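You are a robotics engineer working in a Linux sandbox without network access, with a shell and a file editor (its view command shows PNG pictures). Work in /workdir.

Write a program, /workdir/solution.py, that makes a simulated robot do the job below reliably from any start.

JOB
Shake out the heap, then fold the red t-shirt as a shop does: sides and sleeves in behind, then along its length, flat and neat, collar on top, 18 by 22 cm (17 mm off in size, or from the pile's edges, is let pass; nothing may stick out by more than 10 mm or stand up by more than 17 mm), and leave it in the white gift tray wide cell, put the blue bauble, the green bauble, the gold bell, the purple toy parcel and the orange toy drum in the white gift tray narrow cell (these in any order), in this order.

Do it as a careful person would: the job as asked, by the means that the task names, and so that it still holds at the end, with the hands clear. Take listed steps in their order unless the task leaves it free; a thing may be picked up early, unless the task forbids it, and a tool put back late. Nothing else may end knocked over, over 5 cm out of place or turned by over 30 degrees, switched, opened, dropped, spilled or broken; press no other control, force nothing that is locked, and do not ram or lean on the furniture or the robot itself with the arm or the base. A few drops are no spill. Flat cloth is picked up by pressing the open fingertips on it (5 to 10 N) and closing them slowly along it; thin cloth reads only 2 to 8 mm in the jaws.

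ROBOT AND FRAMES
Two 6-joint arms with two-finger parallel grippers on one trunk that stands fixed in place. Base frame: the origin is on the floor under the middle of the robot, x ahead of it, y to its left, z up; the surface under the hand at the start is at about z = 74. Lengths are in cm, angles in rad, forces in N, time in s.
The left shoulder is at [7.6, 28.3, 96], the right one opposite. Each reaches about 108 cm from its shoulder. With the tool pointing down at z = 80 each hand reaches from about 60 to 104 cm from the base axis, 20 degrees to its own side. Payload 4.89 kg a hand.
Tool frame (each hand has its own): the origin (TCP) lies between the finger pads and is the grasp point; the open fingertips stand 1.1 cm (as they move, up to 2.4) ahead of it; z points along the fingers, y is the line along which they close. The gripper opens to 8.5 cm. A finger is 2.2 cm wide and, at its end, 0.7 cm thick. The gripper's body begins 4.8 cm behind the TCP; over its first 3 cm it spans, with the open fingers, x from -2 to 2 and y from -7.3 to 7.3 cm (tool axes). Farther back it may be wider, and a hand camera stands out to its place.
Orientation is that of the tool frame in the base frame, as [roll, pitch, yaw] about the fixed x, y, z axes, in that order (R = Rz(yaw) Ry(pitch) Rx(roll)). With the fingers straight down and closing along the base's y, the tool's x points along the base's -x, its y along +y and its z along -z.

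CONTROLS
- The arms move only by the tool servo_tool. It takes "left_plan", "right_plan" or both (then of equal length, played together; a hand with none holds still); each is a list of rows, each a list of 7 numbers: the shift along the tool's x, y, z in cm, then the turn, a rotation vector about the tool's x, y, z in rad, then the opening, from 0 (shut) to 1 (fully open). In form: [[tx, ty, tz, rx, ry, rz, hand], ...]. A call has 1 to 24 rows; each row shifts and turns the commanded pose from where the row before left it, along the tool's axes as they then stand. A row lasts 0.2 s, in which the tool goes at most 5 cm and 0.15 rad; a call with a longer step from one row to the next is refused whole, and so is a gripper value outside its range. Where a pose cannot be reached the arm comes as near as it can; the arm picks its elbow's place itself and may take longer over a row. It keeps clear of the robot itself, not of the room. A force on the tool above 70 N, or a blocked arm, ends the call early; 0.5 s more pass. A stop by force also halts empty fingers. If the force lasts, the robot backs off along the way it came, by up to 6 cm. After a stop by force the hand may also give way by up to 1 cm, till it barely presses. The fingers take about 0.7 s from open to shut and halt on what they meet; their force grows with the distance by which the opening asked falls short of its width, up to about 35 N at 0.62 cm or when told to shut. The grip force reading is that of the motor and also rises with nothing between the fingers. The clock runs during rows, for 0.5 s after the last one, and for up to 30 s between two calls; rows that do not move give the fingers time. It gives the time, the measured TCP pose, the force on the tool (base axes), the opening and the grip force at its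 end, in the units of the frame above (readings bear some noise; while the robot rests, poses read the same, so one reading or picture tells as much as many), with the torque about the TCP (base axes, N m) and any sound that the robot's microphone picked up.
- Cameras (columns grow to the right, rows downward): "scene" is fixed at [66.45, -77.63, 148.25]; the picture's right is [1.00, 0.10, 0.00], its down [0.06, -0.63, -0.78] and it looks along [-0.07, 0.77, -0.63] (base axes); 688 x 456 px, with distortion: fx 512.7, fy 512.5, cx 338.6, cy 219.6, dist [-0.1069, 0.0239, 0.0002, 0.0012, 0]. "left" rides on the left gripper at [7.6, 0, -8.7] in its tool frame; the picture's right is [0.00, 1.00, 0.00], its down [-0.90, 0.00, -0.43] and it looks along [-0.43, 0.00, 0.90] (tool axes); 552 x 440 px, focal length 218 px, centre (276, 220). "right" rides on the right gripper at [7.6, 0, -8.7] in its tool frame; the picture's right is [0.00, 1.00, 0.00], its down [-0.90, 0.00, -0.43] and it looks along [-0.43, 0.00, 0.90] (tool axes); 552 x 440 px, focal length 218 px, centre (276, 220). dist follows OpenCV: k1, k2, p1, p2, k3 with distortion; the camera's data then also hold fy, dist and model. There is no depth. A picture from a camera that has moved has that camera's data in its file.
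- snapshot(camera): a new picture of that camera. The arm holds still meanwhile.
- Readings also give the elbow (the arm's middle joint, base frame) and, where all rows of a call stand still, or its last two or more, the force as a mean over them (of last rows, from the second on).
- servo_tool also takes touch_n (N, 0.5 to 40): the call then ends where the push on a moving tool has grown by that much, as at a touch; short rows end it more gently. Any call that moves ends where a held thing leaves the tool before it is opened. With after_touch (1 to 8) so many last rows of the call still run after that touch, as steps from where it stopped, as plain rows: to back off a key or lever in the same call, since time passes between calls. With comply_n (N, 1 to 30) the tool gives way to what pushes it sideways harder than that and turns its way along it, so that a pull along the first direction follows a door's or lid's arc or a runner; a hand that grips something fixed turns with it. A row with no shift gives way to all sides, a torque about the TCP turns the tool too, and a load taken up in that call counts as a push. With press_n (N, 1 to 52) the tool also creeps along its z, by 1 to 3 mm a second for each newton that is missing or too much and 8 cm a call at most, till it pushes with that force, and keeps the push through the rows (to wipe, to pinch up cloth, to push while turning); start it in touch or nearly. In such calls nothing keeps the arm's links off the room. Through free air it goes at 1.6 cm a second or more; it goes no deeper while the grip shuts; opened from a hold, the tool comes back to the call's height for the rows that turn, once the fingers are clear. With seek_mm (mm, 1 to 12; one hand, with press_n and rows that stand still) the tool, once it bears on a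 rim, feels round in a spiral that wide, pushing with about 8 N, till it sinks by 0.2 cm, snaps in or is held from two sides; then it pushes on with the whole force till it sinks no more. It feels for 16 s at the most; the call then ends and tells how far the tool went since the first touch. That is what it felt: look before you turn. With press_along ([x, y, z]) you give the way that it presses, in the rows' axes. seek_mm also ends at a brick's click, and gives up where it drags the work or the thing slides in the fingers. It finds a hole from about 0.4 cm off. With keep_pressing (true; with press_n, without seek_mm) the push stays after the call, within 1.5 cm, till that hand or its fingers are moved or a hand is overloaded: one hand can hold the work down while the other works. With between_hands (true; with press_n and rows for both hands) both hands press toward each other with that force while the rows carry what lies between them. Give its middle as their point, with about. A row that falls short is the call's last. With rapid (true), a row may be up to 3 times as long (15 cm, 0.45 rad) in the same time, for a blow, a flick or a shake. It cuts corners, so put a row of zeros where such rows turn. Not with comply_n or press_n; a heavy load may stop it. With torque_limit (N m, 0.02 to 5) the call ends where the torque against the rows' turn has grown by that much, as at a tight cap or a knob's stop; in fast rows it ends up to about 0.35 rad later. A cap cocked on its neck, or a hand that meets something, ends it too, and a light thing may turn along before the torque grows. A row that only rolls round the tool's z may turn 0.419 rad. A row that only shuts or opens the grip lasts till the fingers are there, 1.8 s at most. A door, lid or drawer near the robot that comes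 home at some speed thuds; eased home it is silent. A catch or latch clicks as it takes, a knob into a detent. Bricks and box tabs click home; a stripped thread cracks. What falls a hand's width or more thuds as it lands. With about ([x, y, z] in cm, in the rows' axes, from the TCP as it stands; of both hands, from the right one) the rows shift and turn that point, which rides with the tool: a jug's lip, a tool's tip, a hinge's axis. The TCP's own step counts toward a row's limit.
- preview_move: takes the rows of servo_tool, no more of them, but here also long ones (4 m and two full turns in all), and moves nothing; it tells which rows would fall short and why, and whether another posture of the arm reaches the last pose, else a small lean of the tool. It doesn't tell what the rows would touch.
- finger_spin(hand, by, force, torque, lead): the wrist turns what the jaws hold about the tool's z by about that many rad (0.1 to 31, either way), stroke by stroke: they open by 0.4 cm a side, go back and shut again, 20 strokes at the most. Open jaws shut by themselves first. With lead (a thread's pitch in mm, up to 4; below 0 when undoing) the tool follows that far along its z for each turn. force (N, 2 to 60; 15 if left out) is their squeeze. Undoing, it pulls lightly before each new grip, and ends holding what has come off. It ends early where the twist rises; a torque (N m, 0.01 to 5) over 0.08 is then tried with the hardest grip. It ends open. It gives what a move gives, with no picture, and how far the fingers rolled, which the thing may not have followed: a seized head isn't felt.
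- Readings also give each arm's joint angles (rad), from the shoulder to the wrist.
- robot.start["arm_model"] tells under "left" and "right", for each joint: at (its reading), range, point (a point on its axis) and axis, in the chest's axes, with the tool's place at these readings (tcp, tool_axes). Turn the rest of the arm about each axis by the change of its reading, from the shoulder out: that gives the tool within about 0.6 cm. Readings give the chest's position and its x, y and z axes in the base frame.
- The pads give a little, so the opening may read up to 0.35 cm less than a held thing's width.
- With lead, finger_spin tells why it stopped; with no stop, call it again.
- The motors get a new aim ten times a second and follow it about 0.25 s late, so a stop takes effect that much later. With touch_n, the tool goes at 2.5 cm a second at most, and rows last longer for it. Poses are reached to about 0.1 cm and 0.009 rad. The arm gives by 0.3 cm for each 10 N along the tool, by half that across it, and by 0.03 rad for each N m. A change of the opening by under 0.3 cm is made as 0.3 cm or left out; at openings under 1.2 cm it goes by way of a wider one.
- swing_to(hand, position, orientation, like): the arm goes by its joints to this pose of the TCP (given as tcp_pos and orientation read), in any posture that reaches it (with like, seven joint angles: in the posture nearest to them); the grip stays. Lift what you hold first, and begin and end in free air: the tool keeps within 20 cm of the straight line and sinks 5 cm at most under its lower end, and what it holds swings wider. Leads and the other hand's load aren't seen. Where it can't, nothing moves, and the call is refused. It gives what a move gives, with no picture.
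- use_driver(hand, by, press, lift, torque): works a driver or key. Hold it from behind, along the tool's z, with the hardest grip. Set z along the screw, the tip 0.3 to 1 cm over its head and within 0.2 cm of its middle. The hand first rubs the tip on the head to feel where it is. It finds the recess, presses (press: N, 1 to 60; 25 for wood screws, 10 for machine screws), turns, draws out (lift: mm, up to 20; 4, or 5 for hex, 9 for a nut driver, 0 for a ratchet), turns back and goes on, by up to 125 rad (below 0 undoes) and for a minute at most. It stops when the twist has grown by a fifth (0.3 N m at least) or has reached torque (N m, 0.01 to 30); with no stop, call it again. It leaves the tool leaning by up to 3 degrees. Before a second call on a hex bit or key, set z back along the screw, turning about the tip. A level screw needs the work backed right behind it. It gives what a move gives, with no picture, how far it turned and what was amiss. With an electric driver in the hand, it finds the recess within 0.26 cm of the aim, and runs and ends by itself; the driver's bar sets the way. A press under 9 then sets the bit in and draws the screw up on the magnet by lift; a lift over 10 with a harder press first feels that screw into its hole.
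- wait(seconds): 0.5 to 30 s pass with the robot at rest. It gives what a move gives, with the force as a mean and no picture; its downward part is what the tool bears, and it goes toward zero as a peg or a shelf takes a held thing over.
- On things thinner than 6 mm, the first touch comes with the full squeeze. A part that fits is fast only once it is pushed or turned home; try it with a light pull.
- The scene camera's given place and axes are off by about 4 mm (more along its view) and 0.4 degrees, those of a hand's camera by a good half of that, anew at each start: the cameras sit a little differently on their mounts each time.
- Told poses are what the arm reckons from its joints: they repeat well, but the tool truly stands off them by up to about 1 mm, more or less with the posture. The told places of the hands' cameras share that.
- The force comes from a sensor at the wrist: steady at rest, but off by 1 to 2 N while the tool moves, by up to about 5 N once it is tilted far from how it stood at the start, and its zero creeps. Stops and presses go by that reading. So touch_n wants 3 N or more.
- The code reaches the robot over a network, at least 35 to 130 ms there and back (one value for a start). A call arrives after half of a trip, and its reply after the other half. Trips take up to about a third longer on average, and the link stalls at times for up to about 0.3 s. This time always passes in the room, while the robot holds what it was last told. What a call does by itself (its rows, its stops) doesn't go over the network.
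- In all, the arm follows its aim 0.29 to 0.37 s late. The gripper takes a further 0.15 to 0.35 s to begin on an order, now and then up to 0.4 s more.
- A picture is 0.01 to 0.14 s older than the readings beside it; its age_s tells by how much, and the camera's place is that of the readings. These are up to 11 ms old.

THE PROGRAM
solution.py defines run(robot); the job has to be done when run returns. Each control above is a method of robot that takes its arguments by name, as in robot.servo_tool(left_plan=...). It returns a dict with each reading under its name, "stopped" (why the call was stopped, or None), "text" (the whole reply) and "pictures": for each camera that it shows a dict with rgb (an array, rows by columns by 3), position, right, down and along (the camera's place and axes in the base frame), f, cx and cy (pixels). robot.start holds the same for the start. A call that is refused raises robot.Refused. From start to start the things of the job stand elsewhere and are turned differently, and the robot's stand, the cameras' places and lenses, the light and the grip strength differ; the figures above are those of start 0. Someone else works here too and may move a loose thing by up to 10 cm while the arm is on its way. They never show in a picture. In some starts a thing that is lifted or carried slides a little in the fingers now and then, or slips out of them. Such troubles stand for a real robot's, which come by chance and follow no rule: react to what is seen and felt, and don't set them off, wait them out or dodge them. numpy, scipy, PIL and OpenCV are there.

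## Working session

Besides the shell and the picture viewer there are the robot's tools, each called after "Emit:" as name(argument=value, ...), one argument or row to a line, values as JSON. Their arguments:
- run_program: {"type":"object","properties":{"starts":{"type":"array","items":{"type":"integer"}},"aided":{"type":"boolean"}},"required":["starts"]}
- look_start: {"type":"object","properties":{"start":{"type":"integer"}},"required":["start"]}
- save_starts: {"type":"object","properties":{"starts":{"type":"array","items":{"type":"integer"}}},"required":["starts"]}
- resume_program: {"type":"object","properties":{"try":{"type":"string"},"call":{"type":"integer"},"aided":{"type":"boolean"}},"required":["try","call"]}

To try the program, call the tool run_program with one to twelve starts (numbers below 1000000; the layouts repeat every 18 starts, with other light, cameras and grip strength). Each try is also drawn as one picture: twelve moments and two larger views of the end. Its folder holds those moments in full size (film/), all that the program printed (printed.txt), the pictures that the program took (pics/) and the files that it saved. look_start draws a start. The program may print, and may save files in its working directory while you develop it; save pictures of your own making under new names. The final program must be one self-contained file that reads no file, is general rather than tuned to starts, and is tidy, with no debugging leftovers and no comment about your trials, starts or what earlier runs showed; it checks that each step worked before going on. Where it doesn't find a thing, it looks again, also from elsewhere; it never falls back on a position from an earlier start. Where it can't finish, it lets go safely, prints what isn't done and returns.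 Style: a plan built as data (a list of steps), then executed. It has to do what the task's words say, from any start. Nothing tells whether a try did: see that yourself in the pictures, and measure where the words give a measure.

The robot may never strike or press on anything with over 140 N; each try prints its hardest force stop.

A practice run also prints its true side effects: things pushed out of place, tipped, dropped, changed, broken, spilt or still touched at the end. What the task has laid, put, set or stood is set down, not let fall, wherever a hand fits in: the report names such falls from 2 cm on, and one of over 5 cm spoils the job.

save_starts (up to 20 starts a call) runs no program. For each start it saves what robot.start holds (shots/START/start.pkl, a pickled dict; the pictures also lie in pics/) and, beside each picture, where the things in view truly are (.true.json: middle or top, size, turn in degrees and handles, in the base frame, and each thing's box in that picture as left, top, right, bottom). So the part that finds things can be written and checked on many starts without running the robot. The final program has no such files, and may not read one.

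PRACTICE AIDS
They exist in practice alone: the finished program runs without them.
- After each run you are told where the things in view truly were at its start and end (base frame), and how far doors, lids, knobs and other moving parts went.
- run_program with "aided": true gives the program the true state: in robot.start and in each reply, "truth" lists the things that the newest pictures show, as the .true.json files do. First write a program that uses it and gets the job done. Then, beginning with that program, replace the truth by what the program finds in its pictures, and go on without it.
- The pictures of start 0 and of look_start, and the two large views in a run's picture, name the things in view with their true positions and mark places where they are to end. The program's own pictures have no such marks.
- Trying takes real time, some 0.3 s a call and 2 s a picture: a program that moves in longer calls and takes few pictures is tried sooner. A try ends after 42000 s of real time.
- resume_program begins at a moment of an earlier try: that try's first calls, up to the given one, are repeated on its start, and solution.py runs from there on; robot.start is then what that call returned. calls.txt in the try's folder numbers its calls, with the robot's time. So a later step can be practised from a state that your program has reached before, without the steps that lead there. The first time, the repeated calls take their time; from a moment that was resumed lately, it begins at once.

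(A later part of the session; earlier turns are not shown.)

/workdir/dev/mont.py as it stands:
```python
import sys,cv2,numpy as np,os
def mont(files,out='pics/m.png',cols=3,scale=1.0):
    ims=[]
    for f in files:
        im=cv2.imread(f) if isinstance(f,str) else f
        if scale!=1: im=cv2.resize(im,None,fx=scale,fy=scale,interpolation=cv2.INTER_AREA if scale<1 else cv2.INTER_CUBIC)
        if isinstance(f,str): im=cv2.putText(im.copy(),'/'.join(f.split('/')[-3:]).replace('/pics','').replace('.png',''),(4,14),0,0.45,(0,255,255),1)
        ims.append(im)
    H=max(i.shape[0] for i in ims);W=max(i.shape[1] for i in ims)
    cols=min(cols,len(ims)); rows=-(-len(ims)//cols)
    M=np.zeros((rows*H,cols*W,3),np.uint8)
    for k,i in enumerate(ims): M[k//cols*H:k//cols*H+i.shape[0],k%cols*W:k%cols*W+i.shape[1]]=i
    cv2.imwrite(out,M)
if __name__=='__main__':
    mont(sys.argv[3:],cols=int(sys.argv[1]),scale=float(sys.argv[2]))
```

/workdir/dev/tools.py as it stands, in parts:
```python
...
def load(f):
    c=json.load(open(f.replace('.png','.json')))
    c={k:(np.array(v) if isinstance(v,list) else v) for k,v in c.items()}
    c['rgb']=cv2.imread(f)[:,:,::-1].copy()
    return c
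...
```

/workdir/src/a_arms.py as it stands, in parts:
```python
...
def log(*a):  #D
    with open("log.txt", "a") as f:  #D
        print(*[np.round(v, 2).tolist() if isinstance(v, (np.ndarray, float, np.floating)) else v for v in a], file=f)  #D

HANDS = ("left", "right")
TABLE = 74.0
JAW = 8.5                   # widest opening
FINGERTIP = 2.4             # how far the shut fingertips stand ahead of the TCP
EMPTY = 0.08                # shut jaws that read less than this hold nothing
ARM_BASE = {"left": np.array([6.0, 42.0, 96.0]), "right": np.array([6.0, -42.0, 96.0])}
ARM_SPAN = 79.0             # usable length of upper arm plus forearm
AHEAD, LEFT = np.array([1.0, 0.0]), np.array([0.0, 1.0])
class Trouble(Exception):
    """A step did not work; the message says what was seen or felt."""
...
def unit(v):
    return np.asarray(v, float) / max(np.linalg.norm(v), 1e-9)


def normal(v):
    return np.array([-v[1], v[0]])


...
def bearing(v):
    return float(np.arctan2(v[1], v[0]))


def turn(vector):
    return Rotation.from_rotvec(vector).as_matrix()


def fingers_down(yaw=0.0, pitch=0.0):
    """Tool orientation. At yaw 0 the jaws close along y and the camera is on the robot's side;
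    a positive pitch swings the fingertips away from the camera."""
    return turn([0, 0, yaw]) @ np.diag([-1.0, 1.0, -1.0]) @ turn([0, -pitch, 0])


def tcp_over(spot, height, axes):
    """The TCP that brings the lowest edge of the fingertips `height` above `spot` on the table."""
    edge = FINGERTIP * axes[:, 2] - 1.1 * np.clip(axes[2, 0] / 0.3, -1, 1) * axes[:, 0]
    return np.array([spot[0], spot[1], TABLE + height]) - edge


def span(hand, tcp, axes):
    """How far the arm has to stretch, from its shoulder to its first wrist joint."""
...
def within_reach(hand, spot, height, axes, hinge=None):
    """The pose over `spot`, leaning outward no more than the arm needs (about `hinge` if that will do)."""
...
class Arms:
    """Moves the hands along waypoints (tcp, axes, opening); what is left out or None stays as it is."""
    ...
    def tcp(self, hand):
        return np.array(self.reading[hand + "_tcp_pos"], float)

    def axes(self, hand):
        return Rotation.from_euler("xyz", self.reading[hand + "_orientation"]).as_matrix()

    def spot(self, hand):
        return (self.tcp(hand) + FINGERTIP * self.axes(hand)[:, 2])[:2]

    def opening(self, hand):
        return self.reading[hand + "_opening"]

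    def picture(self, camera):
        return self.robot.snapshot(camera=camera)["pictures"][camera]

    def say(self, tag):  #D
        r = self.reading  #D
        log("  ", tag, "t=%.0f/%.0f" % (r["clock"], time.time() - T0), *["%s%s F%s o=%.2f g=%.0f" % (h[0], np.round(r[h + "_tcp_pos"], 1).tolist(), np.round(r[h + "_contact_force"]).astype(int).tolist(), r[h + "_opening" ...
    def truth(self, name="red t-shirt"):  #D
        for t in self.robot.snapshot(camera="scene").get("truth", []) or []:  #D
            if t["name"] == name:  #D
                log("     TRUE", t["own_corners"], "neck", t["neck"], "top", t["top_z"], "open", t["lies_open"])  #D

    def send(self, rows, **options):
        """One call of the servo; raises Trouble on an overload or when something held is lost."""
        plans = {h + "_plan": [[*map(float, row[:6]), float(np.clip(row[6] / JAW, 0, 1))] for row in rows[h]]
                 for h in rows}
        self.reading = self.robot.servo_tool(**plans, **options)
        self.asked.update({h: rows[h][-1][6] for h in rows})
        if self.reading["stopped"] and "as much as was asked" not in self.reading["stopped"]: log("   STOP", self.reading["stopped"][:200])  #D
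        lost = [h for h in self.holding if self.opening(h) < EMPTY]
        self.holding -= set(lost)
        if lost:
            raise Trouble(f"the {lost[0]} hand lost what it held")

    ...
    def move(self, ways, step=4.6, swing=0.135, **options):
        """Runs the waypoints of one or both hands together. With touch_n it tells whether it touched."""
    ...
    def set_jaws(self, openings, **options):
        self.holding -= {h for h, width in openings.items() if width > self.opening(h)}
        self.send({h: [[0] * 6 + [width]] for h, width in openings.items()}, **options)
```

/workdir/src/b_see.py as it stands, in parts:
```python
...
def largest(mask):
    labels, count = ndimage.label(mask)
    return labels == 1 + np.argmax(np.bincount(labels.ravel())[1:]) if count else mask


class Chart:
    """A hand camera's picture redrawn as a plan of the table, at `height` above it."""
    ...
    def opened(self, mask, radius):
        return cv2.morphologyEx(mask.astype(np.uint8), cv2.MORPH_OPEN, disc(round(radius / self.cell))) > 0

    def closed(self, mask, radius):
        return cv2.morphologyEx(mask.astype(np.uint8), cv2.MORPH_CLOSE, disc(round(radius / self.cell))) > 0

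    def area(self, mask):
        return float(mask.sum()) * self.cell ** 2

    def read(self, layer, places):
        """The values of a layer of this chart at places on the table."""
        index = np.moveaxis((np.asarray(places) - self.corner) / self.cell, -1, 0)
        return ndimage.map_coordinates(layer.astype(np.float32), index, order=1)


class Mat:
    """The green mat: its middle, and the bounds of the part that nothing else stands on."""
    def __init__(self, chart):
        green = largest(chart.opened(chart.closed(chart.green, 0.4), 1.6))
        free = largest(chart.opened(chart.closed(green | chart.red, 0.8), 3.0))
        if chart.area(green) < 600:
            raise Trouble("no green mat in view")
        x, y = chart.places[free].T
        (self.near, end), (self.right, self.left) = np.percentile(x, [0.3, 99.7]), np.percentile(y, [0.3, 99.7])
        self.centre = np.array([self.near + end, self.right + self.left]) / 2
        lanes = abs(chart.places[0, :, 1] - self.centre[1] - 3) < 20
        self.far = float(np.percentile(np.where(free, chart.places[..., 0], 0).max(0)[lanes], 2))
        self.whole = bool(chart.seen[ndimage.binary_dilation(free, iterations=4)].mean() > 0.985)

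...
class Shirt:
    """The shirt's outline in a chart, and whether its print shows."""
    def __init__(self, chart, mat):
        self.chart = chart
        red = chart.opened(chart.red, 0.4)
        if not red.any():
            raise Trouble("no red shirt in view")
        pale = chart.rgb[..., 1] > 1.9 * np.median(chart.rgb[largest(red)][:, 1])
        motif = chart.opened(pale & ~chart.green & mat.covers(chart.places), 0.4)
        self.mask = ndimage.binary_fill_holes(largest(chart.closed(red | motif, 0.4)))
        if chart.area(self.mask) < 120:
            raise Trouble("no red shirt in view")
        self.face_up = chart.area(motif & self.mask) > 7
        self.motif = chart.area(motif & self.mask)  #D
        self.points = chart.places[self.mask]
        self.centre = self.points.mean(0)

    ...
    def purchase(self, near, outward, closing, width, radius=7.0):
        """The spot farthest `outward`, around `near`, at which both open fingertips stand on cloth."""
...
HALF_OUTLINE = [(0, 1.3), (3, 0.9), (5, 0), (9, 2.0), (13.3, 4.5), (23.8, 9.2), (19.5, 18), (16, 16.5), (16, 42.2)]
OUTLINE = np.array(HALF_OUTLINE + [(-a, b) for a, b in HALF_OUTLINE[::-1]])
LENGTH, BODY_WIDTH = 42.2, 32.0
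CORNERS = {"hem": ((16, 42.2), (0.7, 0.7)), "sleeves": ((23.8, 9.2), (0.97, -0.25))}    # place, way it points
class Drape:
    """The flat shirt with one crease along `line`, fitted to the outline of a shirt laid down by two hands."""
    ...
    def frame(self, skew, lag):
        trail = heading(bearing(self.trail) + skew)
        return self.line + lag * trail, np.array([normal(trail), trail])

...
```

View /workdir/pics/m.png

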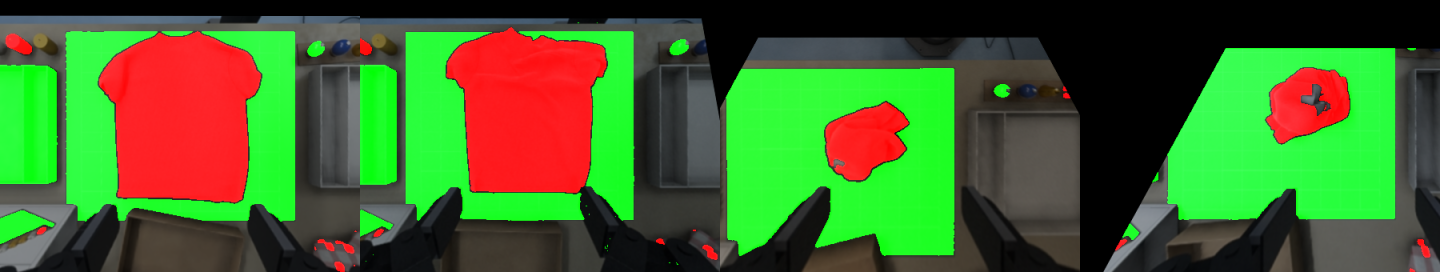

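```bash
cd /workdir/src && python3 - <<'E'
s=open('b_see.py').read()
s=s.replace("""        green = largest(chart.opened(chart.closed(chart.green, 0.4), 1.6))
        free = largest(chart.opened(chart.closed(green | chart.red, 0.8), 3.0))
        if chart.area(green) < 600:
""","""        free = largest(chart.opened(ndimage.binary_fill_holes(chart.closed(chart.green | chart.red, 0.6)), 3.0))
        if chart.area(free & chart.green) < 600:
""")
s=s.replace("chart.area(motif & self.mask) > 7","chart.area(motif & self.mask) > 9")
s+='''

class Lay:
    """The edges of a shirt that lies straight, measured across (u) and down (v) in its own frame."""

    STEP = 0.1

    def __init__(self, shirt, down):
        self.shirt, self.down = shirt, unit(down)
        for _ in range(2):
            self.measure()
            slope = np.mean([np.polyfit(self.v[self.body], self.sides[s][self.body], 1)[0] for s in (1, -1)])
            self.down = unit(self.down + slope * normal(self.down))
        self.measure()
        across = np.linspace(-7, 7, 57)
        shape = np.interp(abs(across), *np.array(HALF_OUTLINE[:5]).T)
        middles = np.arange(-10, 10, self.STEP)
        gaps = np.array([self.top(middle + across) - shape for middle in middles])
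        best = np.argmin(gaps.std(1))
        self.neck, self.collar, self.collar_error = middles[best], gaps[best].mean(), gaps[best].std()
        self.hem = float(np.median(self.bottom(self.side(1, 1) / 2 + self.side(-1, 1) / 2 + across)))
        self.length = self.hem - self.collar

    def measure(self):
        self.u = self.v = np.arange(-30, 30, self.STEP)
        places = self.place(self.u[:, None, None], self.v[None, :, None])
        cloth = self.shirt.chart.read(ndimage.gaussian_filter(self.shirt.mask * 1.0, 1.0), places) > 0.5
        self.sides = {-1: self.u[cloth.argmax(0)], 1: self.u[::-1][cloth[::-1].argmax(0)]}
        self.tops = np.where(cloth.any(1), self.v[cloth.argmax(1)], self.v[-1])
        self.bottoms = self.v[::-1][cloth[:, ::-1].argmax(1)]
        self.first, self.last = self.v[cloth.any(0)][[0, -1]]
        self.body = (self.v > self.last - 20) & (self.v < self.last - 3)

    def place(self, u, v):
        return self.shirt.centre + u * normal(self.down) + v * self.down

    def top(self, u):
        return np.interp(u, self.u, self.tops)

    def bottom(self, u):
        return np.interp(u, self.u, self.bottoms)

    def edge(self, side, start, end):
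        """One side's edge between two shares of the length, counted from the collar."""
        share = (self.v - self.first) / (self.last - self.first)
        return self.sides[side][(share >= start) & (share <= end)]

    def side(self, side, share):
        """Where one side's edge runs at a share of the length."""
        share = np.clip(share, 0.15, 0.88)
        return float(np.median(self.edge(side, share - 0.07, share + 0.07)))

    def width(self, share):
        return self.side(1, share) - self.side(-1, share)
'''
open('b_see.py','w').write(s)
s=open('a_arms.py').read()
s=s.replace("ARM_SPAN = 79.0 ","ARM_SPAN = 80.0 ")
open('a_arms.py','w').write(s)
E
cat > c_cloth.py <<'E'


# ------------------------------------------------------------------ the job

STRIP_WIDTH = 17.4          # the side folds give a little when the strip is lifted
FOLD_BULGE = 0.65           # a side fold ends this far outside the line on which it was pinched
TOP_HALF = 20.4             # from the collar's tips to the line on which the strip is picked up
# A side fold as (inward from the fold line, height): up until the flap hangs, then out so that it trails.
SHOULDER_PATH = [(3, 5), (8, 10.5), (13.5, 14.5), (14, 13), (10.5, 9.5), (10, 6.8), (5.5, 5.2), (2.5, 3), (0, 0.7)]
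HEM_PATH = [(2, 4), (6, 8), (10, 11), (11, 10), (11, 8.5), (10, 6.5), (5.5, 5.2), (2.5, 3), (0, 0.7)]


class Job:
    """The steps of the plan. Each one checks its own result and raises Trouble if that is not right."""

    def __init__(self, robot):
        self.arms = Arms(robot)
        self.mat = None
        self.grasp = {}             # each hand's orientation when it took hold
        self.down = None            # from collar to hem, once the shirt lies flat

    # ---- looking

    def rest_pose(self, hand):
        spot = self.mat.centre + ((-6, 44) if hand == "left" else (-2, -6))
        return (*spot, 106), fingers_down(), JAW

    def view_from(self, hand, tcp, axes):
        """Takes a picture from this pose, with the other hand out of the way unless it is busy."""
        goals = {h: (tcp, axes, JAW) if h == hand else self.rest_pose(h) for h in HANDS if h not in self.arms.holding}
        self.arms.move({h: [(self.raised(h),), goal] for h, goal in goals.items()})
        return self.arms.picture(hand)

    def raised(self, hand, height=9.0):
        tcp = self.arms.tcp(hand)
        if tcp[2] >= TABLE + FINGERTIP + height:
            return tcp
        return tcp + (*-0.2 * height * unit((tcp - ARM_BASE[hand])[:2]) * (span(hand, tcp, self.arms.axes(hand)) > 77), height)

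    def find_mat(self):
        """Looks over the right half of the table, and again from over the mat if it was not all in view."""
        spots = [np.array(spot, float) for spot in ((62, -30), (55, -10), (55, -50), (55, 10))]
        for _ in range(6):
            spot = spots.pop(0)
            self.arms.move({"right": [((*spot, 122), fingers_down(0, -0.2), JAW)],
                            "left": [((58, spot[1] + 50, 112), fingers_down(0, -0.2), JAW)]})
            self.arms.picture("left")  #D
            try:
                self.mat = Mat(Chart(self.arms.picture("right"), spot, (45, 60), height=0))
            except Trouble:
                spots.append(spot)
                continue
            log("mat", self.mat.near, self.mat.far, self.mat.right, self.mat.left, self.mat.whole)  #D
            if self.mat.whole or np.linalg.norm(self.mat.centre + (6, 0) - spot) < 4:
                return
            spots.insert(0, self.mat.centre + (6, 0))
        raise Trouble("the green mat was not found")

    def see_shirt(self, shift=(0, 0)):
        middle = np.array([self.mat.near + 24, self.mat.centre[1]]) + shift
        picture = self.view_from("right", (*(middle + (7, 0)), 117), fingers_down(0, -0.22))
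        self.arms.truth()  #D
        return Shirt(Chart(picture, middle, (34, 42)), self.mat)

    # ---- handling cloth

    def pinch(self, spots, width=2.5, force=6.0, depth=0.4):
        """Presses the open fingertips on the cloth and closes them; spots: hand -> (spot, closing, inward)."""
        arms = self.arms
        for attempt in range(3):
            poses = {}
            for hand, (spot, closing, inward) in spots.items():
                if hand not in arms.holding:
                    usual = -0.6 if hand == "left" else 0.6
                    yaw = usual + (bearing(closing) - usual) % np.pi - np.pi / 2
                    spot = spot + 0.8 * attempt * inward
                    poses[hand] = spot, within_reach(hand, spot, 6, fingers_down(yaw), closing)[1]
            arms.move({h: [(tcp_over(spot, 3 if attempt else 6, axes), axes, width), (tcp_over(spot, depth + 0.5, axes),)]
                       for h, (spot, axes) in poses.items()})
            arms.move({h: [(tcp_over(spot, -1.2, axes),)] for h, (spot, axes) in poses.items()}, step=0.5, touch_n=4)
            arms.set_jaws({h: 0 for h in poses}, press_n=force + attempt)
            arms.say("pinch")  #D
            for hand, (_, axes) in poses.items():
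                self.grasp[hand] = axes
                if arms.opening(hand) > EMPTY:
                    arms.holding.add(hand)
            if arms.holding >= set(spots):
                return
        raise Trouble("the fingers closed without cloth")

    def carry(self, paths, step=4.3, **options):
        """Takes the fingertips along paths of (spot, height), leaning the hands where their reach needs it."""
        arms = self.arms
        points = {h: np.array([[*arms.spot(h), arms.tcp(h)[2] - tcp_over((0, 0), 0, arms.axes(h))[2]]]
                              + [[*spot, height] for spot, height in path]) for h, path in paths.items()}
        counts = np.ceil(np.max([np.linalg.norm(np.diff(p, axis=0), axis=1) for p in points.values()], 0) / step + 1e-6)
        shares = np.concatenate([leg + np.arange(1, n + 1) / n for leg, n in enumerate(counts)])
        points = {h: np.array([np.interp(shares, np.arange(len(p)), c) for c in p.T]).T for h, p in points.items()}
        hinges = [None] * len(shares) if len(paths) == 1 else map(unit, (points["left"] - points["right"])[:, :2])
        ways = {h: [] for h in paths}
        for i, hinge in enumerate(hinges):
            for h in paths:
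                ways[h].append(within_reach(h, points[h][i, :2], points[h][i, 2], self.grasp[h], hinge))
        return arms.move(ways, step=4.9, **options)

    def carry_level(self, path, apart, **options):
        """Carries with the hands side by side, `apart` from each other; the path is that of their middle."""
        self.carry({h: [(np.asarray(spot) + side * apart / 2 * LEFT, height) for spot, height in path]
                    for h, side in zip(HANDS, (1, -1))}, **options)

    def apart(self):
        return float(np.linalg.norm(self.arms.spot("left") - self.arms.spot("right")))

    def shake(self, stroke=7.0):
        rows = {h: [[*(self.arms.axes(h).T @ (0, 0, way * stroke)), 0, 0, 0, 0] for way in (-1, 1) * 3] + [[0] * 7]
                for h in self.arms.holding}
        self.arms.send(rows, rapid=True)

    def tighten(self, most):
        """Moves the hands apart until the cloth between them is taut."""
        arms = self.arms
        out = {h: np.array([0, side, 0.0]) for h, side in zip(HANDS, (1, -1))}
        arms.move({h: [(arms.tcp(h) + out[h] * most / 2,)] for h in HANDS}, step=0.5, touch_n=3.5)
        arms.say("taut")  #D
        return self.apart() - 0.8

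    def release(self, width=3.0):
        self.arms.set_jaws({h: width for h in self.arms.holding})

    def let_go(self):
        """Sets down on the mat whatever cloth is still held, and opens the hands."""
        arms = self.arms
        for _ in range(2):
            try:
                if arms.holding:
                    middle = np.mean([arms.spot(h) for h in arms.holding], 0)
                    goal = np.array([self.mat.near + 18, self.mat.centre[1] + 6])
                    if np.linalg.norm(goal - middle) > 12:
                        self.carry({h: [(arms.spot(h), 48), (arms.spot(h) - middle + goal, 48)] for h in arms.holding})
                    self.carry({h: [(arms.spot(h), 4)] for h in arms.holding})
                break
            except Trouble:
                continue
        arms.set_jaws({h: max(3.0, arms.opening(h)) for h in HANDS})
        arms.holding.clear()

    # ---- shaking out and spreading

    def shake_out(self, choice):
        """Hangs the shirt from one tip and shakes it, then gives the end that hung lowest to the other hand."""
        mat, shirt = self.mat, self.see_shirt()
        tips = shirt.tips()
        tip, way = tips[choice % len(tips)]
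        self.pinch({"right": (shirt.purchase(tip, way, normal(way), 2.5), normal(way), -way)}, width=3.0)
        lane = mat.near + 18
        self.carry({"right": [(self.arms.spot("right"), 14), ((lane, mat.centre[1] + 8), 45), ((lane, mat.left - 8), 58)]})
        self.shake()
        self.arms.truth()  #D
        self.carry({"right": [((lane, mat.left - 9), 52), ((lane, mat.right + 3), 9)]})
        middle = np.array([lane, mat.left - 18])
        shirt = Shirt(Chart(self.view_from("left", (*(middle + (2, 6)), 104), fingers_down(0, -0.25)), middle, (24, 30)), mat)
        self.arms.truth()  #D
        tip = shirt.points[np.argmax(np.linalg.norm(shirt.points - self.arms.spot("right"), axis=1))]
        way = unit(tip - shirt.points[np.linalg.norm(shirt.points - tip, axis=1) < 5].mean(0))
        log("end", tip, way)  #D
        self.pinch({"left": (shirt.purchase(tip, way, normal(way), 2.2), normal(way), -way)}, width=3.0)

    def take_corners(self, drape, kind):
        """Pinches both hem corners or both sleeve tips; returns the side of the hands on which the shirt lies."""
        corners = sorted(drape.corners(kind), key=lambda corner: corner[0] @ (0.5, -1))
        along = unit(corners[0][0] - corners[1][0])
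        spots = {}
        for hand, (near, way) in zip(HANDS, corners):
            closing = normal(along) if kind == "hem" else normal(way)
            spots[hand] = drape.shirt.purchase(near, way, closing, 2.5), closing, -way
        self.pinch(spots)
        for hand in HANDS:
            self.grasp[hand] = turn([0, 0, bearing(along) * -1 + np.pi / 2]) @ self.grasp[hand]
        return np.sign((drape.shirt.centre - corners[0][0]) @ -normal(along))

    def lay_out(self, trail):
        """Stretches the shirt between both hands, shakes it, and draws it over the mat so that it trails flat."""
        arms, mat = self.arms, self.mat
        apart = min(self.apart(), 48) - 1.5
        middle = np.array([mat.near + (10 if trail < 0 else 26), mat.centre[1]])
        self.carry({h: [(arms.spot(h) + 0.08 * (middle - arms.spot(h)), 12), (middle + side * apart / 2 * LEFT, 44)]
                    for h, side in zip(HANDS, (1, -1))})
        self.shake()
        apart = self.tighten(54 - apart)
        hang = 39.5 if apart < 38 else 31.0
        spare = min(3.0, (mat.far - mat.near - LENGTH) / 2 - 0.3)
        low = mat.near + spare + (0 if spare > -0.5 else spare + 0.5)
        end = low + 2 if trail > 0 else low + hang + 0.9
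        start = min(end + trail * (hang + 2), mat.far - 1.5)
        lane = min(mat.centre[1] + 3, mat.left - 5 - apart / 2)
        self.carry_level([((start, lane), hang + 7), ((start, lane), hang + 3), ((start - trail, lane), hang + 0.5),
                          ((start - 4.5 * trail, lane), hang - 2.3), ((end + 3 * trail, lane), 3.5), ((end, lane), 0.9)], apart)
        arms.say("laid")  #D
        self.release()
        drape = Drape(self.see_shirt(), np.array([end - 1.5 * trail, lane]), trail * AHEAD)
        log("drape apart", apart, "match", drape.match, drape.fit, "flat", drape.flat, "motif", drape.shirt.motif, [k for k in CORNERS if drape.corners(k)])  #D
        DEBUG(drape)  #D
        return drape

    def lies_ready(self, drape):
        if not (drape.flat and drape.match > 0.87 and drape.shirt.face_up):
            return False
        lay = Lay(drape.shirt, drape.place(np.array([0, LENGTH])) - drape.place(np.zeros(2)))
        log("lay len", lay.length, "collar err", lay.collar_error, "widths", lay.width(0.55), lay.width(0.9), "down", lay.down, "neck off", lay.neck - (lay.side(1, 0.7) + lay.side(-1, 0.7)) / 2)  #D
        self.down, self.lay = lay.down, lay
        return (abs(lay.down[0]) > 0.97 and lay.length > LENGTH - 1.3 and lay.collar_error < 0.45
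                and min(lay.width(0.55), lay.width(0.9)) > BODY_WIDTH - 2.8)

    def spread(self):
        """Shakes the heap out and lays it down, by better corners each time, until it lies flat and face up."""
        drape, taken, heaps = None, [], 0
        for _ in range(16):
            try:
                kind = None
                if drape and drape.match > 0.84 and len(taken) < 6:
                    turn_over = not drape.shirt.face_up and taken[-1:] != ["turned"]
                    order = ("sleeves", "hem") if turn_over else ("hem", "sleeves")
                    kind = next((k for k in order if drape.corners(k)), None)
                log("round", kind, taken)  #D
                if kind:
                    turn_over = turn_over and kind == "sleeves" and bool(drape.corners("hem"))
                    trail = self.take_corners(drape, kind) * (-1 if turn_over else 1)
                    taken.append("turned" if turn_over else kind)
                else:
                    heaps, taken, trail = heaps + 1, [], -1
                    self.shake_out(choice=(heaps - 1) // 2)
                drape = self.lay_out(trail)
                if self.lies_ready(drape):
                    return
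            except Trouble as trouble:
                print("Spreading again:", trouble)
                log("TROUBLE", trouble)  #D
                self.let_go()
                drape = None
        raise Trouble("the shirt would not lie flat")

    # ---- folding

    def fold_side(self, name):
        """Lifts the shirt along one fold line and lays it back so that the side and sleeve trail under it."""
        lay, mat, first = self.lay, self.mat, name == "left"
        side = np.sign(normal(lay.down)[1]) * (1 if first else -1)
        out = side * normal(lay.down)
        if first:
            half = STRIP_WIDTH / 2 - FOLD_BULGE
            shoulder, hem = lay.neck + side * half, (lay.side(1, 1) + lay.side(-1, 1)) / 2 + side * half
        else:
            shoulder, hem = (lay.side(-side, share) + side * (STRIP_WIDTH - FOLD_BULGE) for share in (0, 1))
        ends = [(lay.place(shoulder, lay.top(shoulder) + 2.0), SHOULDER_PATH, lay.down),
                (lay.place(hem, lay.bottom(hem) - 2.2), HEM_PATH, -lay.down)]
        ends = dict(zip(HANDS, sorted(ends, key=lambda end: end[0][0])))
        line = ends["left"][0][1]
        drag = max(3.0, min(-16.0, mat.left - 5) - line) if first else 0.0
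        before = max(0.0, drag - 4)
        self.pinch({h: (spot, out, inward) for h, (spot, _, inward) in ends.items()}, width=3.0)
        paths = {}
        for hand, (_, path, _) in ends.items():
            spot = self.arms.spot(hand)
            paths[hand] = [(spot + before * out, 2.0)] + [(spot + (before - d) * out, h) for d, h in path]
            if first:
                paths[hand][-1:] = [(spot + before * out, 1.6), (spot + drag * out, 0.7)]
        self.carry(paths, step=3.5)
        self.release()
        self.lay = lay = Lay(self.see_shirt(), lay.down)
        edge = lay.edge(side, 0.09, 0.96)
        log("fold", name, "edge range", np.ptp(edge), "widths", *[lay.width(s) for s in (0.1, 0.3, 0.5, 0.7, 0.9)], "neck to edge", side * (lay.side(side, 0) - lay.neck), "len", lay.length, lay.collar_error)  #D
        DEBUG(lay)  #D

    def fold_into_tray(self):
        """Picks the strip up at half its length and draws it into the wide cell, the hem half underneath."""
        arms, lay = self.arms, self.lay
        cell = self.mat.centre + (0.5, 50.2)  #D
        side = np.sign(normal(lay.down)[1])
        spots = {h: (lay.place(lay.side(s, 0.5) - s * 2.0, lay.collar + TOP_HALF), lay.down, -s * normal(lay.down))
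                 for h, s in zip(HANDS, (side, -side))}
        self.pinch(spots, width=4.0, force=8.0, depth=0.7)
        way = np.sign(lay.down[0])
        for hand in HANDS:
            self.grasp[hand] = turn([0, 0, -bearing(way * lay.down)]) @ self.grasp[hand]
        apart, middle = self.apart() + 0.2, (arms.spot("left") + arms.spot("right")) / 2
        self.carry_level([(middle, 14), (middle, 28), (cell - 9 * way * AHEAD, 28)], apart)
        arms.picture("left"); arms.truth()  #D
        self.carry_level([(cell + way * x * AHEAD, height) for x, height in
                          ((-9, 22.5), (-12, 22.2), (-11.5, 20.5), (-8, 17.8), (0, 11.5), (7.5, 5.5), (11, 2.0))], apart, step=3.0)
        arms.say("laid")  #D
        self.release(2.4)
        picture = self.view_from("left", (*(cell + (6, 0)), 100), fingers_down(0, -0.3))
        arms.truth()  #D
E
cat > z_main.py <<'E'


def run(robot):
    job = Job(robot)
    try:
        job.find_mat()
        job.spread()
        job.fold_side("left")
        job.fold_side("right")
        job.fold_into_tray()
    except Trouble as trouble:
        log("END TROUBLE", trouble)
        print("trouble", trouble)
E
cat > dbg.py <<'E'

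_N = [0]
def DEBUG(d):
    c = d.shirt.chart
    im = c.rgb[..., ::-1].astype(np.uint8).copy()
    cv2.drawContours(im, cv2.findContours(d.shirt.mask.astype(np.uint8), 0, 1)[0], -1, (255, 255, 0))
    if isinstance(d, Drape):
        P = np.array([d.place(a + (b - a) * t) for a, b in zip(OUTLINE, np.roll(OUTLINE, 1, 0)) for t in np.linspace(0, 1, 10)])
        for q in (P - c.corner) / c.cell:
            cv2.circle(im, (int(q[1]), int(q[0])), 1, (0, 255, 255), -1)
        cv2.putText(im, "%.2f" % d.match, (5, 60), 0, 0.8, (0, 255, 255), 2)
    _N[0] += 1
    cv2.imwrite("dbg_%02d.png" % _N[0], im[30:-30, 40:-40])
E
cat > /workdir/dev/build.sh <<'E'
cd /workdir/src; cat a_arms.py b_see.py c_cloth.py $(ls d_*.py 2>/dev/null) dbg.py ${1:-z_main.py} > ../solution.py; python3 -c "import ast;ast.parse(open('/workdir/solution.py').read())"
E
bash /workdir/dev/build.sh; cat > /tmp/t3.py <<'E'
import sys,time,os
sys.path.insert(0,'/workdir/dev'); os.chdir('/tmp')
from tools import load,mont
exec(open('/workdir/solution.py').read())
class M(Mat):
    def __init__(s,m): s.near,s.far,s.right,s.left=m[0]-24,m[0]+18,m[1]-29,m[1]+29
for f in ['006_start0/pics/043_right','008_start4/pics/034_right','016_start0/pics/061_right','016_start0/pics/075_right']:
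    t=time.time(); s=Shirt(Chart(load('/workdir/runs/'+f+'.png'),(55,-27),(34,40)),M((55.5,-27))); l=Lay(s,AHEAD)
    print(round(time.time()-t,2),l.down.round(3),round(l.length,1),round(l.collar_error,2),l.place(l.neck,l.collar).round(1),[round(l.width(x),1) for x in (.1,.3,.5,.7,.9)])
E
python3 /tmp/t3.py
```

```text
0.1 [1.    0.011] 41.4 0.23 [ 32.  -27.4] [34.4, 39.5, 32.5, 32.5, 31.5]
0.08 [1.    0.005] 38.5 0.48 [ 33.3 -21.6] [37.7, 37.4, 31.5, 30.7, 29.5]
0.07 [1.    0.016] 42.6 0.3 [ 31.8 -26.8] [26.1, 29.5, 24.9, 24.6, 23.9]
0.06 [ 0.995 -0.098] 42.4 0.69 [ 31.8 -26.8] [19.2, 19.4, 19.6, 19.5, 20.7]
```

```bash
cd /workdir/src && python3 - <<'E'
s=open('b_see.py').read()
s=s.replace("""        for _ in range(2):
            self.measure()
            slope = np.mean([np.polyfit(self.v[self.body], self.sides[s][self.body], 1)[0] for s in (1, -1)])
            self.down = unit(self.down + slope * normal(self.down))
        self.measure()
""","""        self.measure()
""")
s=s.replace("        self.body = (self.v > self.last - 20) & (self.v < self.last - 3)\n","")
s=s.replace("""    def place(self, u, v):
        return self.shirt""","""    def straightened(self):
        \"\"\"The same shirt, measured along the line from its neck to the middle of its hem.\"\"\"
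        middle = (self.side(1, 1) + self.side(-1, 1)) / 2
        return Lay(self.shirt, self.place(middle, self.hem - 5) - self.place(self.neck, self.collar))

    def place(self, u, v):
        return self.shirt""")
open('b_see.py','w').write(s)
s=open('a_arms.py').read()
s=s.replace('''def tcp_over(spot, height, axes):
    """The TCP that brings the lowest edge of the fingertips `height` above `spot` on the table."""
    edge = FINGERTIP * axes[:, 2] - 1.1 * np.clip(axes[2, 0] / 0.3, -1, 1) * axes[:, 0]
    return np.array([spot[0], spot[1], TABLE + height]) - edge
''','''def fingertip(axes):
    """From the TCP to the lowest edge of the fingertips."""
    return FINGERTIP * axes[:, 2] - 1.1 * np.clip(axes[2, 0] / 0.3, -1, 1) * axes[:, 0]


def tcp_over(spot, height, axes):
    """The TCP that brings the fingertips `height` above `spot` on the table."""
    return np.array([spot[0], spot[1], TABLE + height]) - fingertip(axes)
''')
s=s.replace('''        return (self.tcp(hand) + FINGERTIP * self.axes(hand)[:, 2])[:2]
''','''        return (self.tcp(hand) + fingertip(self.axes(hand)))[:2]

    def height(self, hand):
        return (self.tcp(hand) + fingertip(self.axes(hand)))[2] - TABLE
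''')
open('a_arms.py','w').write(s)
s=open('c_cloth.py').read()
s=s.replace("""np.array([[*arms.spot(h), arms.tcp(h)[2] - tcp_over((0, 0), 0, arms.axes(h))[2]]]
                              + [[*spot, height] for spot, height in path]) for h, path in paths.items()}""","""np.array([[*spot, height] for spot, height in [(arms.spot(h), arms.height(h)), *path]])
                  for h, path in paths.items()}""")
s=s.replace("""    def raised(self, hand, height=9.0):
        tcp = self.arms.tcp(hand)
        if tcp[2] >= TABLE + FINGERTIP + height:
            return tcp
        return tcp + (*-0.2 * height * unit((tcp - ARM_BASE[hand])[:2]) * (span(hand, tcp, self.arms.axes(hand)) > 77), height)
""","""    def raised(self, hand):
        \"\"\"The hand's pose, lifted clear of the things on the table.\"\"\"
        arms = self.arms
        return within_reach(hand, arms.spot(hand), max(arms.height(hand), 9.0), arms.axes(hand))
""").replace("[(self.raised(h),), goal]","[self.raised(h), goal]")
s=s.replace("""        middle = np.array([lane, mat.left - 18])
        shirt = Shirt(Chart(self.view_from("left", (*(middle + (2, 6)), 104), fingers_down(0, -0.25)), middle, (24, 30)), mat)
""","""        picture = self.view_from("left", (lane, mat.left - 5, 104), fingers_down(-np.pi / 2, 0.2))
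        shirt = Shirt(Chart(picture, (lane, mat.left - 16), (24, 24)), mat)
""")
s=s.replace("drape.place(np.zeros(2)))\n","drape.place(np.zeros(2))).straightened()\n")
s=s.replace("bearing(along) * -1 + np.pi / 2","np.pi / 2 - bearing(along)")
open('c_cloth.py','w').write(s)
E
bash ../dev/build.sh; python3 /tmp/t3.py
cat > /workdir/dev/fake.py <<'E'
"""dry run: ideal servo, pictures replayed from files; catches plain coding slips and reach problems"""
import sys,os,pickle
sys.path.insert(0,'/workdir/dev'); os.chdir('/tmp')
from tools import load
exec(open('/workdir/solution.py').read())
class Fake:
    def __init__(s,pics):
        s.start=pickle.load(open('/workdir/shots/0/start.pkl','rb')); s.r=dict(s.start); s.pics=pics; s.n=0
    def snapshot(s,camera):
        if camera=='scene': return {}
        return {'pictures':{camera:load(s.pics(camera,s))}}
    def servo_tool(s,**k):
        r=s.r=dict(s.r); r['stopped']=None; s.n+=1
        for h in HANDS:
            rows=k.get(h+'_plan')
            if not rows: continue
            assert len(rows)<=24
            if 'touch_n' in k: rows=rows[:3]; r['stopped']='as much as was asked'
            p=np.array(r[h+'_tcp_pos'],float); R=Rotation.from_euler('xyz',r[h+'_orientation']).as_matrix()
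            for w in rows:
                m=3 if k.get('rapid') else 1
                assert np.linalg.norm(w[:3])<=5*m and np.linalg.norm(w[3:6])<=.15*m,w
                p=p+R@w[:3]; R=R@turn(w[3:6])
                if span(h,p,R)>81.5: print('reach',s.n,h,p.round(1),span(h,p,R))
            r['clock']+=0.1*len(rows)
            r[h+'_tcp_pos']=p.tolist(); r[h+'_orientation']=Rotation.from_matrix(R).as_euler('xyz').tolist(); r[h+'_opening']=max(.3,rows[-1][6]*8.5)
        return r
R='/workdir/runs/'
seq=[R+'../shots/13/pics/000_right.png']*0+['/workdir/shots/0/pics/000_right.png',R+'008_start0/pics/020_right.png',R+'008_start4/pics/020_right.png',R+'006_start0/pics/043_right.png',R+'016_start0/pics/061_right.png',R+'016_start0/pics/075_right.png']
it=iter(seq)
f=Fake(lambda cam,s: next(it) if cam=='right' else R+'008_start0/pics/020_right.png')
j=Job(f); j.mat=Mat(Chart(load(R+'006_start0/pics/043_right.png'),(58,-27),(40,50)))
open('log.txt','w')
j.shake_out(0); d=j.lay_out(-1); t=j.take_corners(d,'hem'); d=j.lay_out(t); t=j.take_corners(d,'hem'); d=j.lay_out(-1); d.shirt.face_up=True; print(j.lies_ready(d)); j.fold_side('left'); j.fold_side('right'); j.fold_into_tray(); j.let_go()
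print(open('log.txt').read()[-2500:])
E
python3 /workdir/dev/fake.py
```

```text
0.05 [1. 0.] 41.4 0.26 [ 32.  -27.2] [34.2, 39.5, 32.5, 32.7, 31.5]
0.04 [1. 0.] 38.6 0.46 [ 33.3 -21.6] [37.6, 37.2, 31.5, 30.7, 29.6]
0.04 [1. 0.] 42.7 0.34 [ 31.8 -26.7] [25.6, 29.5, 24.9, 24.7, 23.9]
0.04 [1. 0.] 42.6 0.37 [ 31.9 -27.2] [19.0, 19.3, 19.4, 19.3, 20.8]Traceback (most recent call last):
  File "/workdir/dev/fake.py", line 34, in <module>
    j.shake_out(0); d=j.lay_out(-1); t=j.take_corners(d,'hem'); d=j.lay_out(t); t=j.take_corners(d,'hem'); d=j.lay_out(-1); d.shirt.face_up=True; print(j.lies_ready(d)); j.fold_side('left'); j.fold_side('right'); j.fold_into_tray(); j.let_go()
                                       ~~~~~~~~~~~~~~^^^^^^^^^
  File "<string>", line 597, in take_corners
TypeError: 'NoneType' object is not iterable
```

```bash
cd /workdir; sed -i "s/j.shake_out(0); d=j.lay_out(-1)/j.shake_out(0); d=j.lay_out(1)/" dev/fake.py; python3 dev/fake.py | cut -c1-200 | tail -22
```

```text
Traceback (most recent call last):
  File "/workdir/dev/fake.py", line 34, in <module>
    j.shake_out(0); d=j.lay_out(1); t=j.take_corners(d,'hem'); d=j.lay_out(t); t=j.take_corners(d,'hem'); d=j.lay_out(-1); d.shirt.face_up=True; print(j.lies_ready(d)); j.fold_side('left'); j.fold_side('right'); j.fold_into_tray(); j.let_go()
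                                                                                 ~~~~~~~~~~~~~~^^^^^^^^^
  File "<string>", line 597, in take_corners
TypeError: 'NoneType' object is not iterable
```

```bash
cd /workdir; grep -E "drape" /tmp/log.txt; sed -i "s/d=j.lay_out(t); t=j.take/d=j.lay_out(1); t=j.take/" dev/fake.py; python3 dev/fake.py | cut -c1-200 | tail -22
```

```text
drape apart 45.52 match 0.82 [0.38, 17.41, 6.47, 0.02, 1.76] flat False motif 32.84 ['hem']
drape apart 24.75 match 0.72 [3.25, -37.19, -10.58, -0.2, 3.0] flat False motif 3.92 ['sleeves']
   pinch t=3/0 l[49.1, 17.2, 106.0] F[0, 0, 0] o=8.50 g=0 r[57.6, -26.2, 76.0] F[0, 0, 0] o=0.30 g=0
end [46.2, -5.8] [-0.12, 0.99]
   pinch t=9/0 l[46.2, -7.4, 76.0] F[0, 0, 0] o=0.30 g=0 r[49.8, -52.2, 85.4] F[0, 0, 0] o=0.30 g=0
   taut t=13/0 l[57.8, -3.6, 120.4] F[0, 0, 0] o=0.30 g=0 r[57.8, -50.0, 120.4] F[0, 0, 0] o=0.30 g=0
   laid t=17/0 l[33.9, -3.4, 77.3] F[0, 0, 0] o=0.30 g=0 r[33.9, -48.9, 77.3] F[0, 0, 0] o=0.30 g=0
drape apart 45.52 match 0.82 [0.38, 17.41, 6.47, 0.02, 1.76] flat False motif 32.84 ['hem']
   pinch t=24/1 l[47.8, -7.8, 76.0] F[0, 0, 0] o=0.30 g=0 r[56.2, -30.4, 76.0] F[0, 0, 0] o=0.30 g=0
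   taut t=28/1 l[57.5, -14.0, 120.4] F[0, 0, 0] o=0.30 g=0 r[57.8, -39.6, 120.4] F[0, 0, 0] o=0.30 g=0
   laid t=33/1 l[33.9, -11.4, 77.3] F[0, 0, 0] o=0.30 g=0 r[33.9, -36.2, 77.3] F[0, 0, 0] o=0.30 g=0
drape apart 24.75 match 0.95 [0.06, 12.8, 6.89, 0.04, 3.0] flat False motif 3.92 ['hem', 'sleeves']
   pinch t=39/2 l[61.4, -14.0, 76.0] F[0, 0, 0] o=0.30 g=0 r[64.2, -42.2, 76.0] F[0, 0, 0] o=0.30 g=0
   taut t=44/2 l[41.8, -11.9, 120.4] F[0, 0, 0] o=0.30 g=0 r[41.8, -41.7, 120.4] F[0, 0, 0] o=0.30 g=0
   laid t=48/2 l[72.3, -9.3, 77.3] F[0, 0, 0] o=0.30 g=0 r[72.3, -38.3, 77.3] F[0, 0, 0] o=0.30 g=0
drape apart 28.95 match 0.94 [3.21, -41.58, -5.12, -0.04, 0.07] flat True motif 0.0 ['hem', 'sleeves']
lay len 41.42 collar err 0.2 widths 32.6 31.55 down [1.0, 0.02] neck off -0.3
   pinch t=54/3 l[35.3, -19.3, 76.0] F[0, 0, 0] o=0.30 g=0 r[72.0, -18.3, 76.0] F[0, 0, 0] o=0.30 g=0
fold left edge range 1.1 widths 26.3 29.4 24.9 24.6 23.9 neck to edge 9.8 len 42.59 0.29
   pinch t=64/3 l[35.4, -33.8, 76.0] F[0, 0, 0] o=0.30 g=0 r[71.9, -33.7, 76.0] F[0, 0, 0] o=0.30 g=0
fold right edge range 2.9 widths 19.15 19.3 19.3 19.35 20.8 neck to edge 9.35 len 42.5 0.31
   pinch t=74/3 l[52.1, -18.9, 76.2] F[0, 0, 0] o=0.30 g=0 r[52.4, -34.2, 76.2] F[0, 0, 0] o=0.30 g=0
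   laid t=82/3 l[66.6, 31.2, 78.4] F[0, 0, 0] o=0.30 g=0 r[66.6, 15.6, 78.4] F[0, 0, 0] o=0.30 g=0
```

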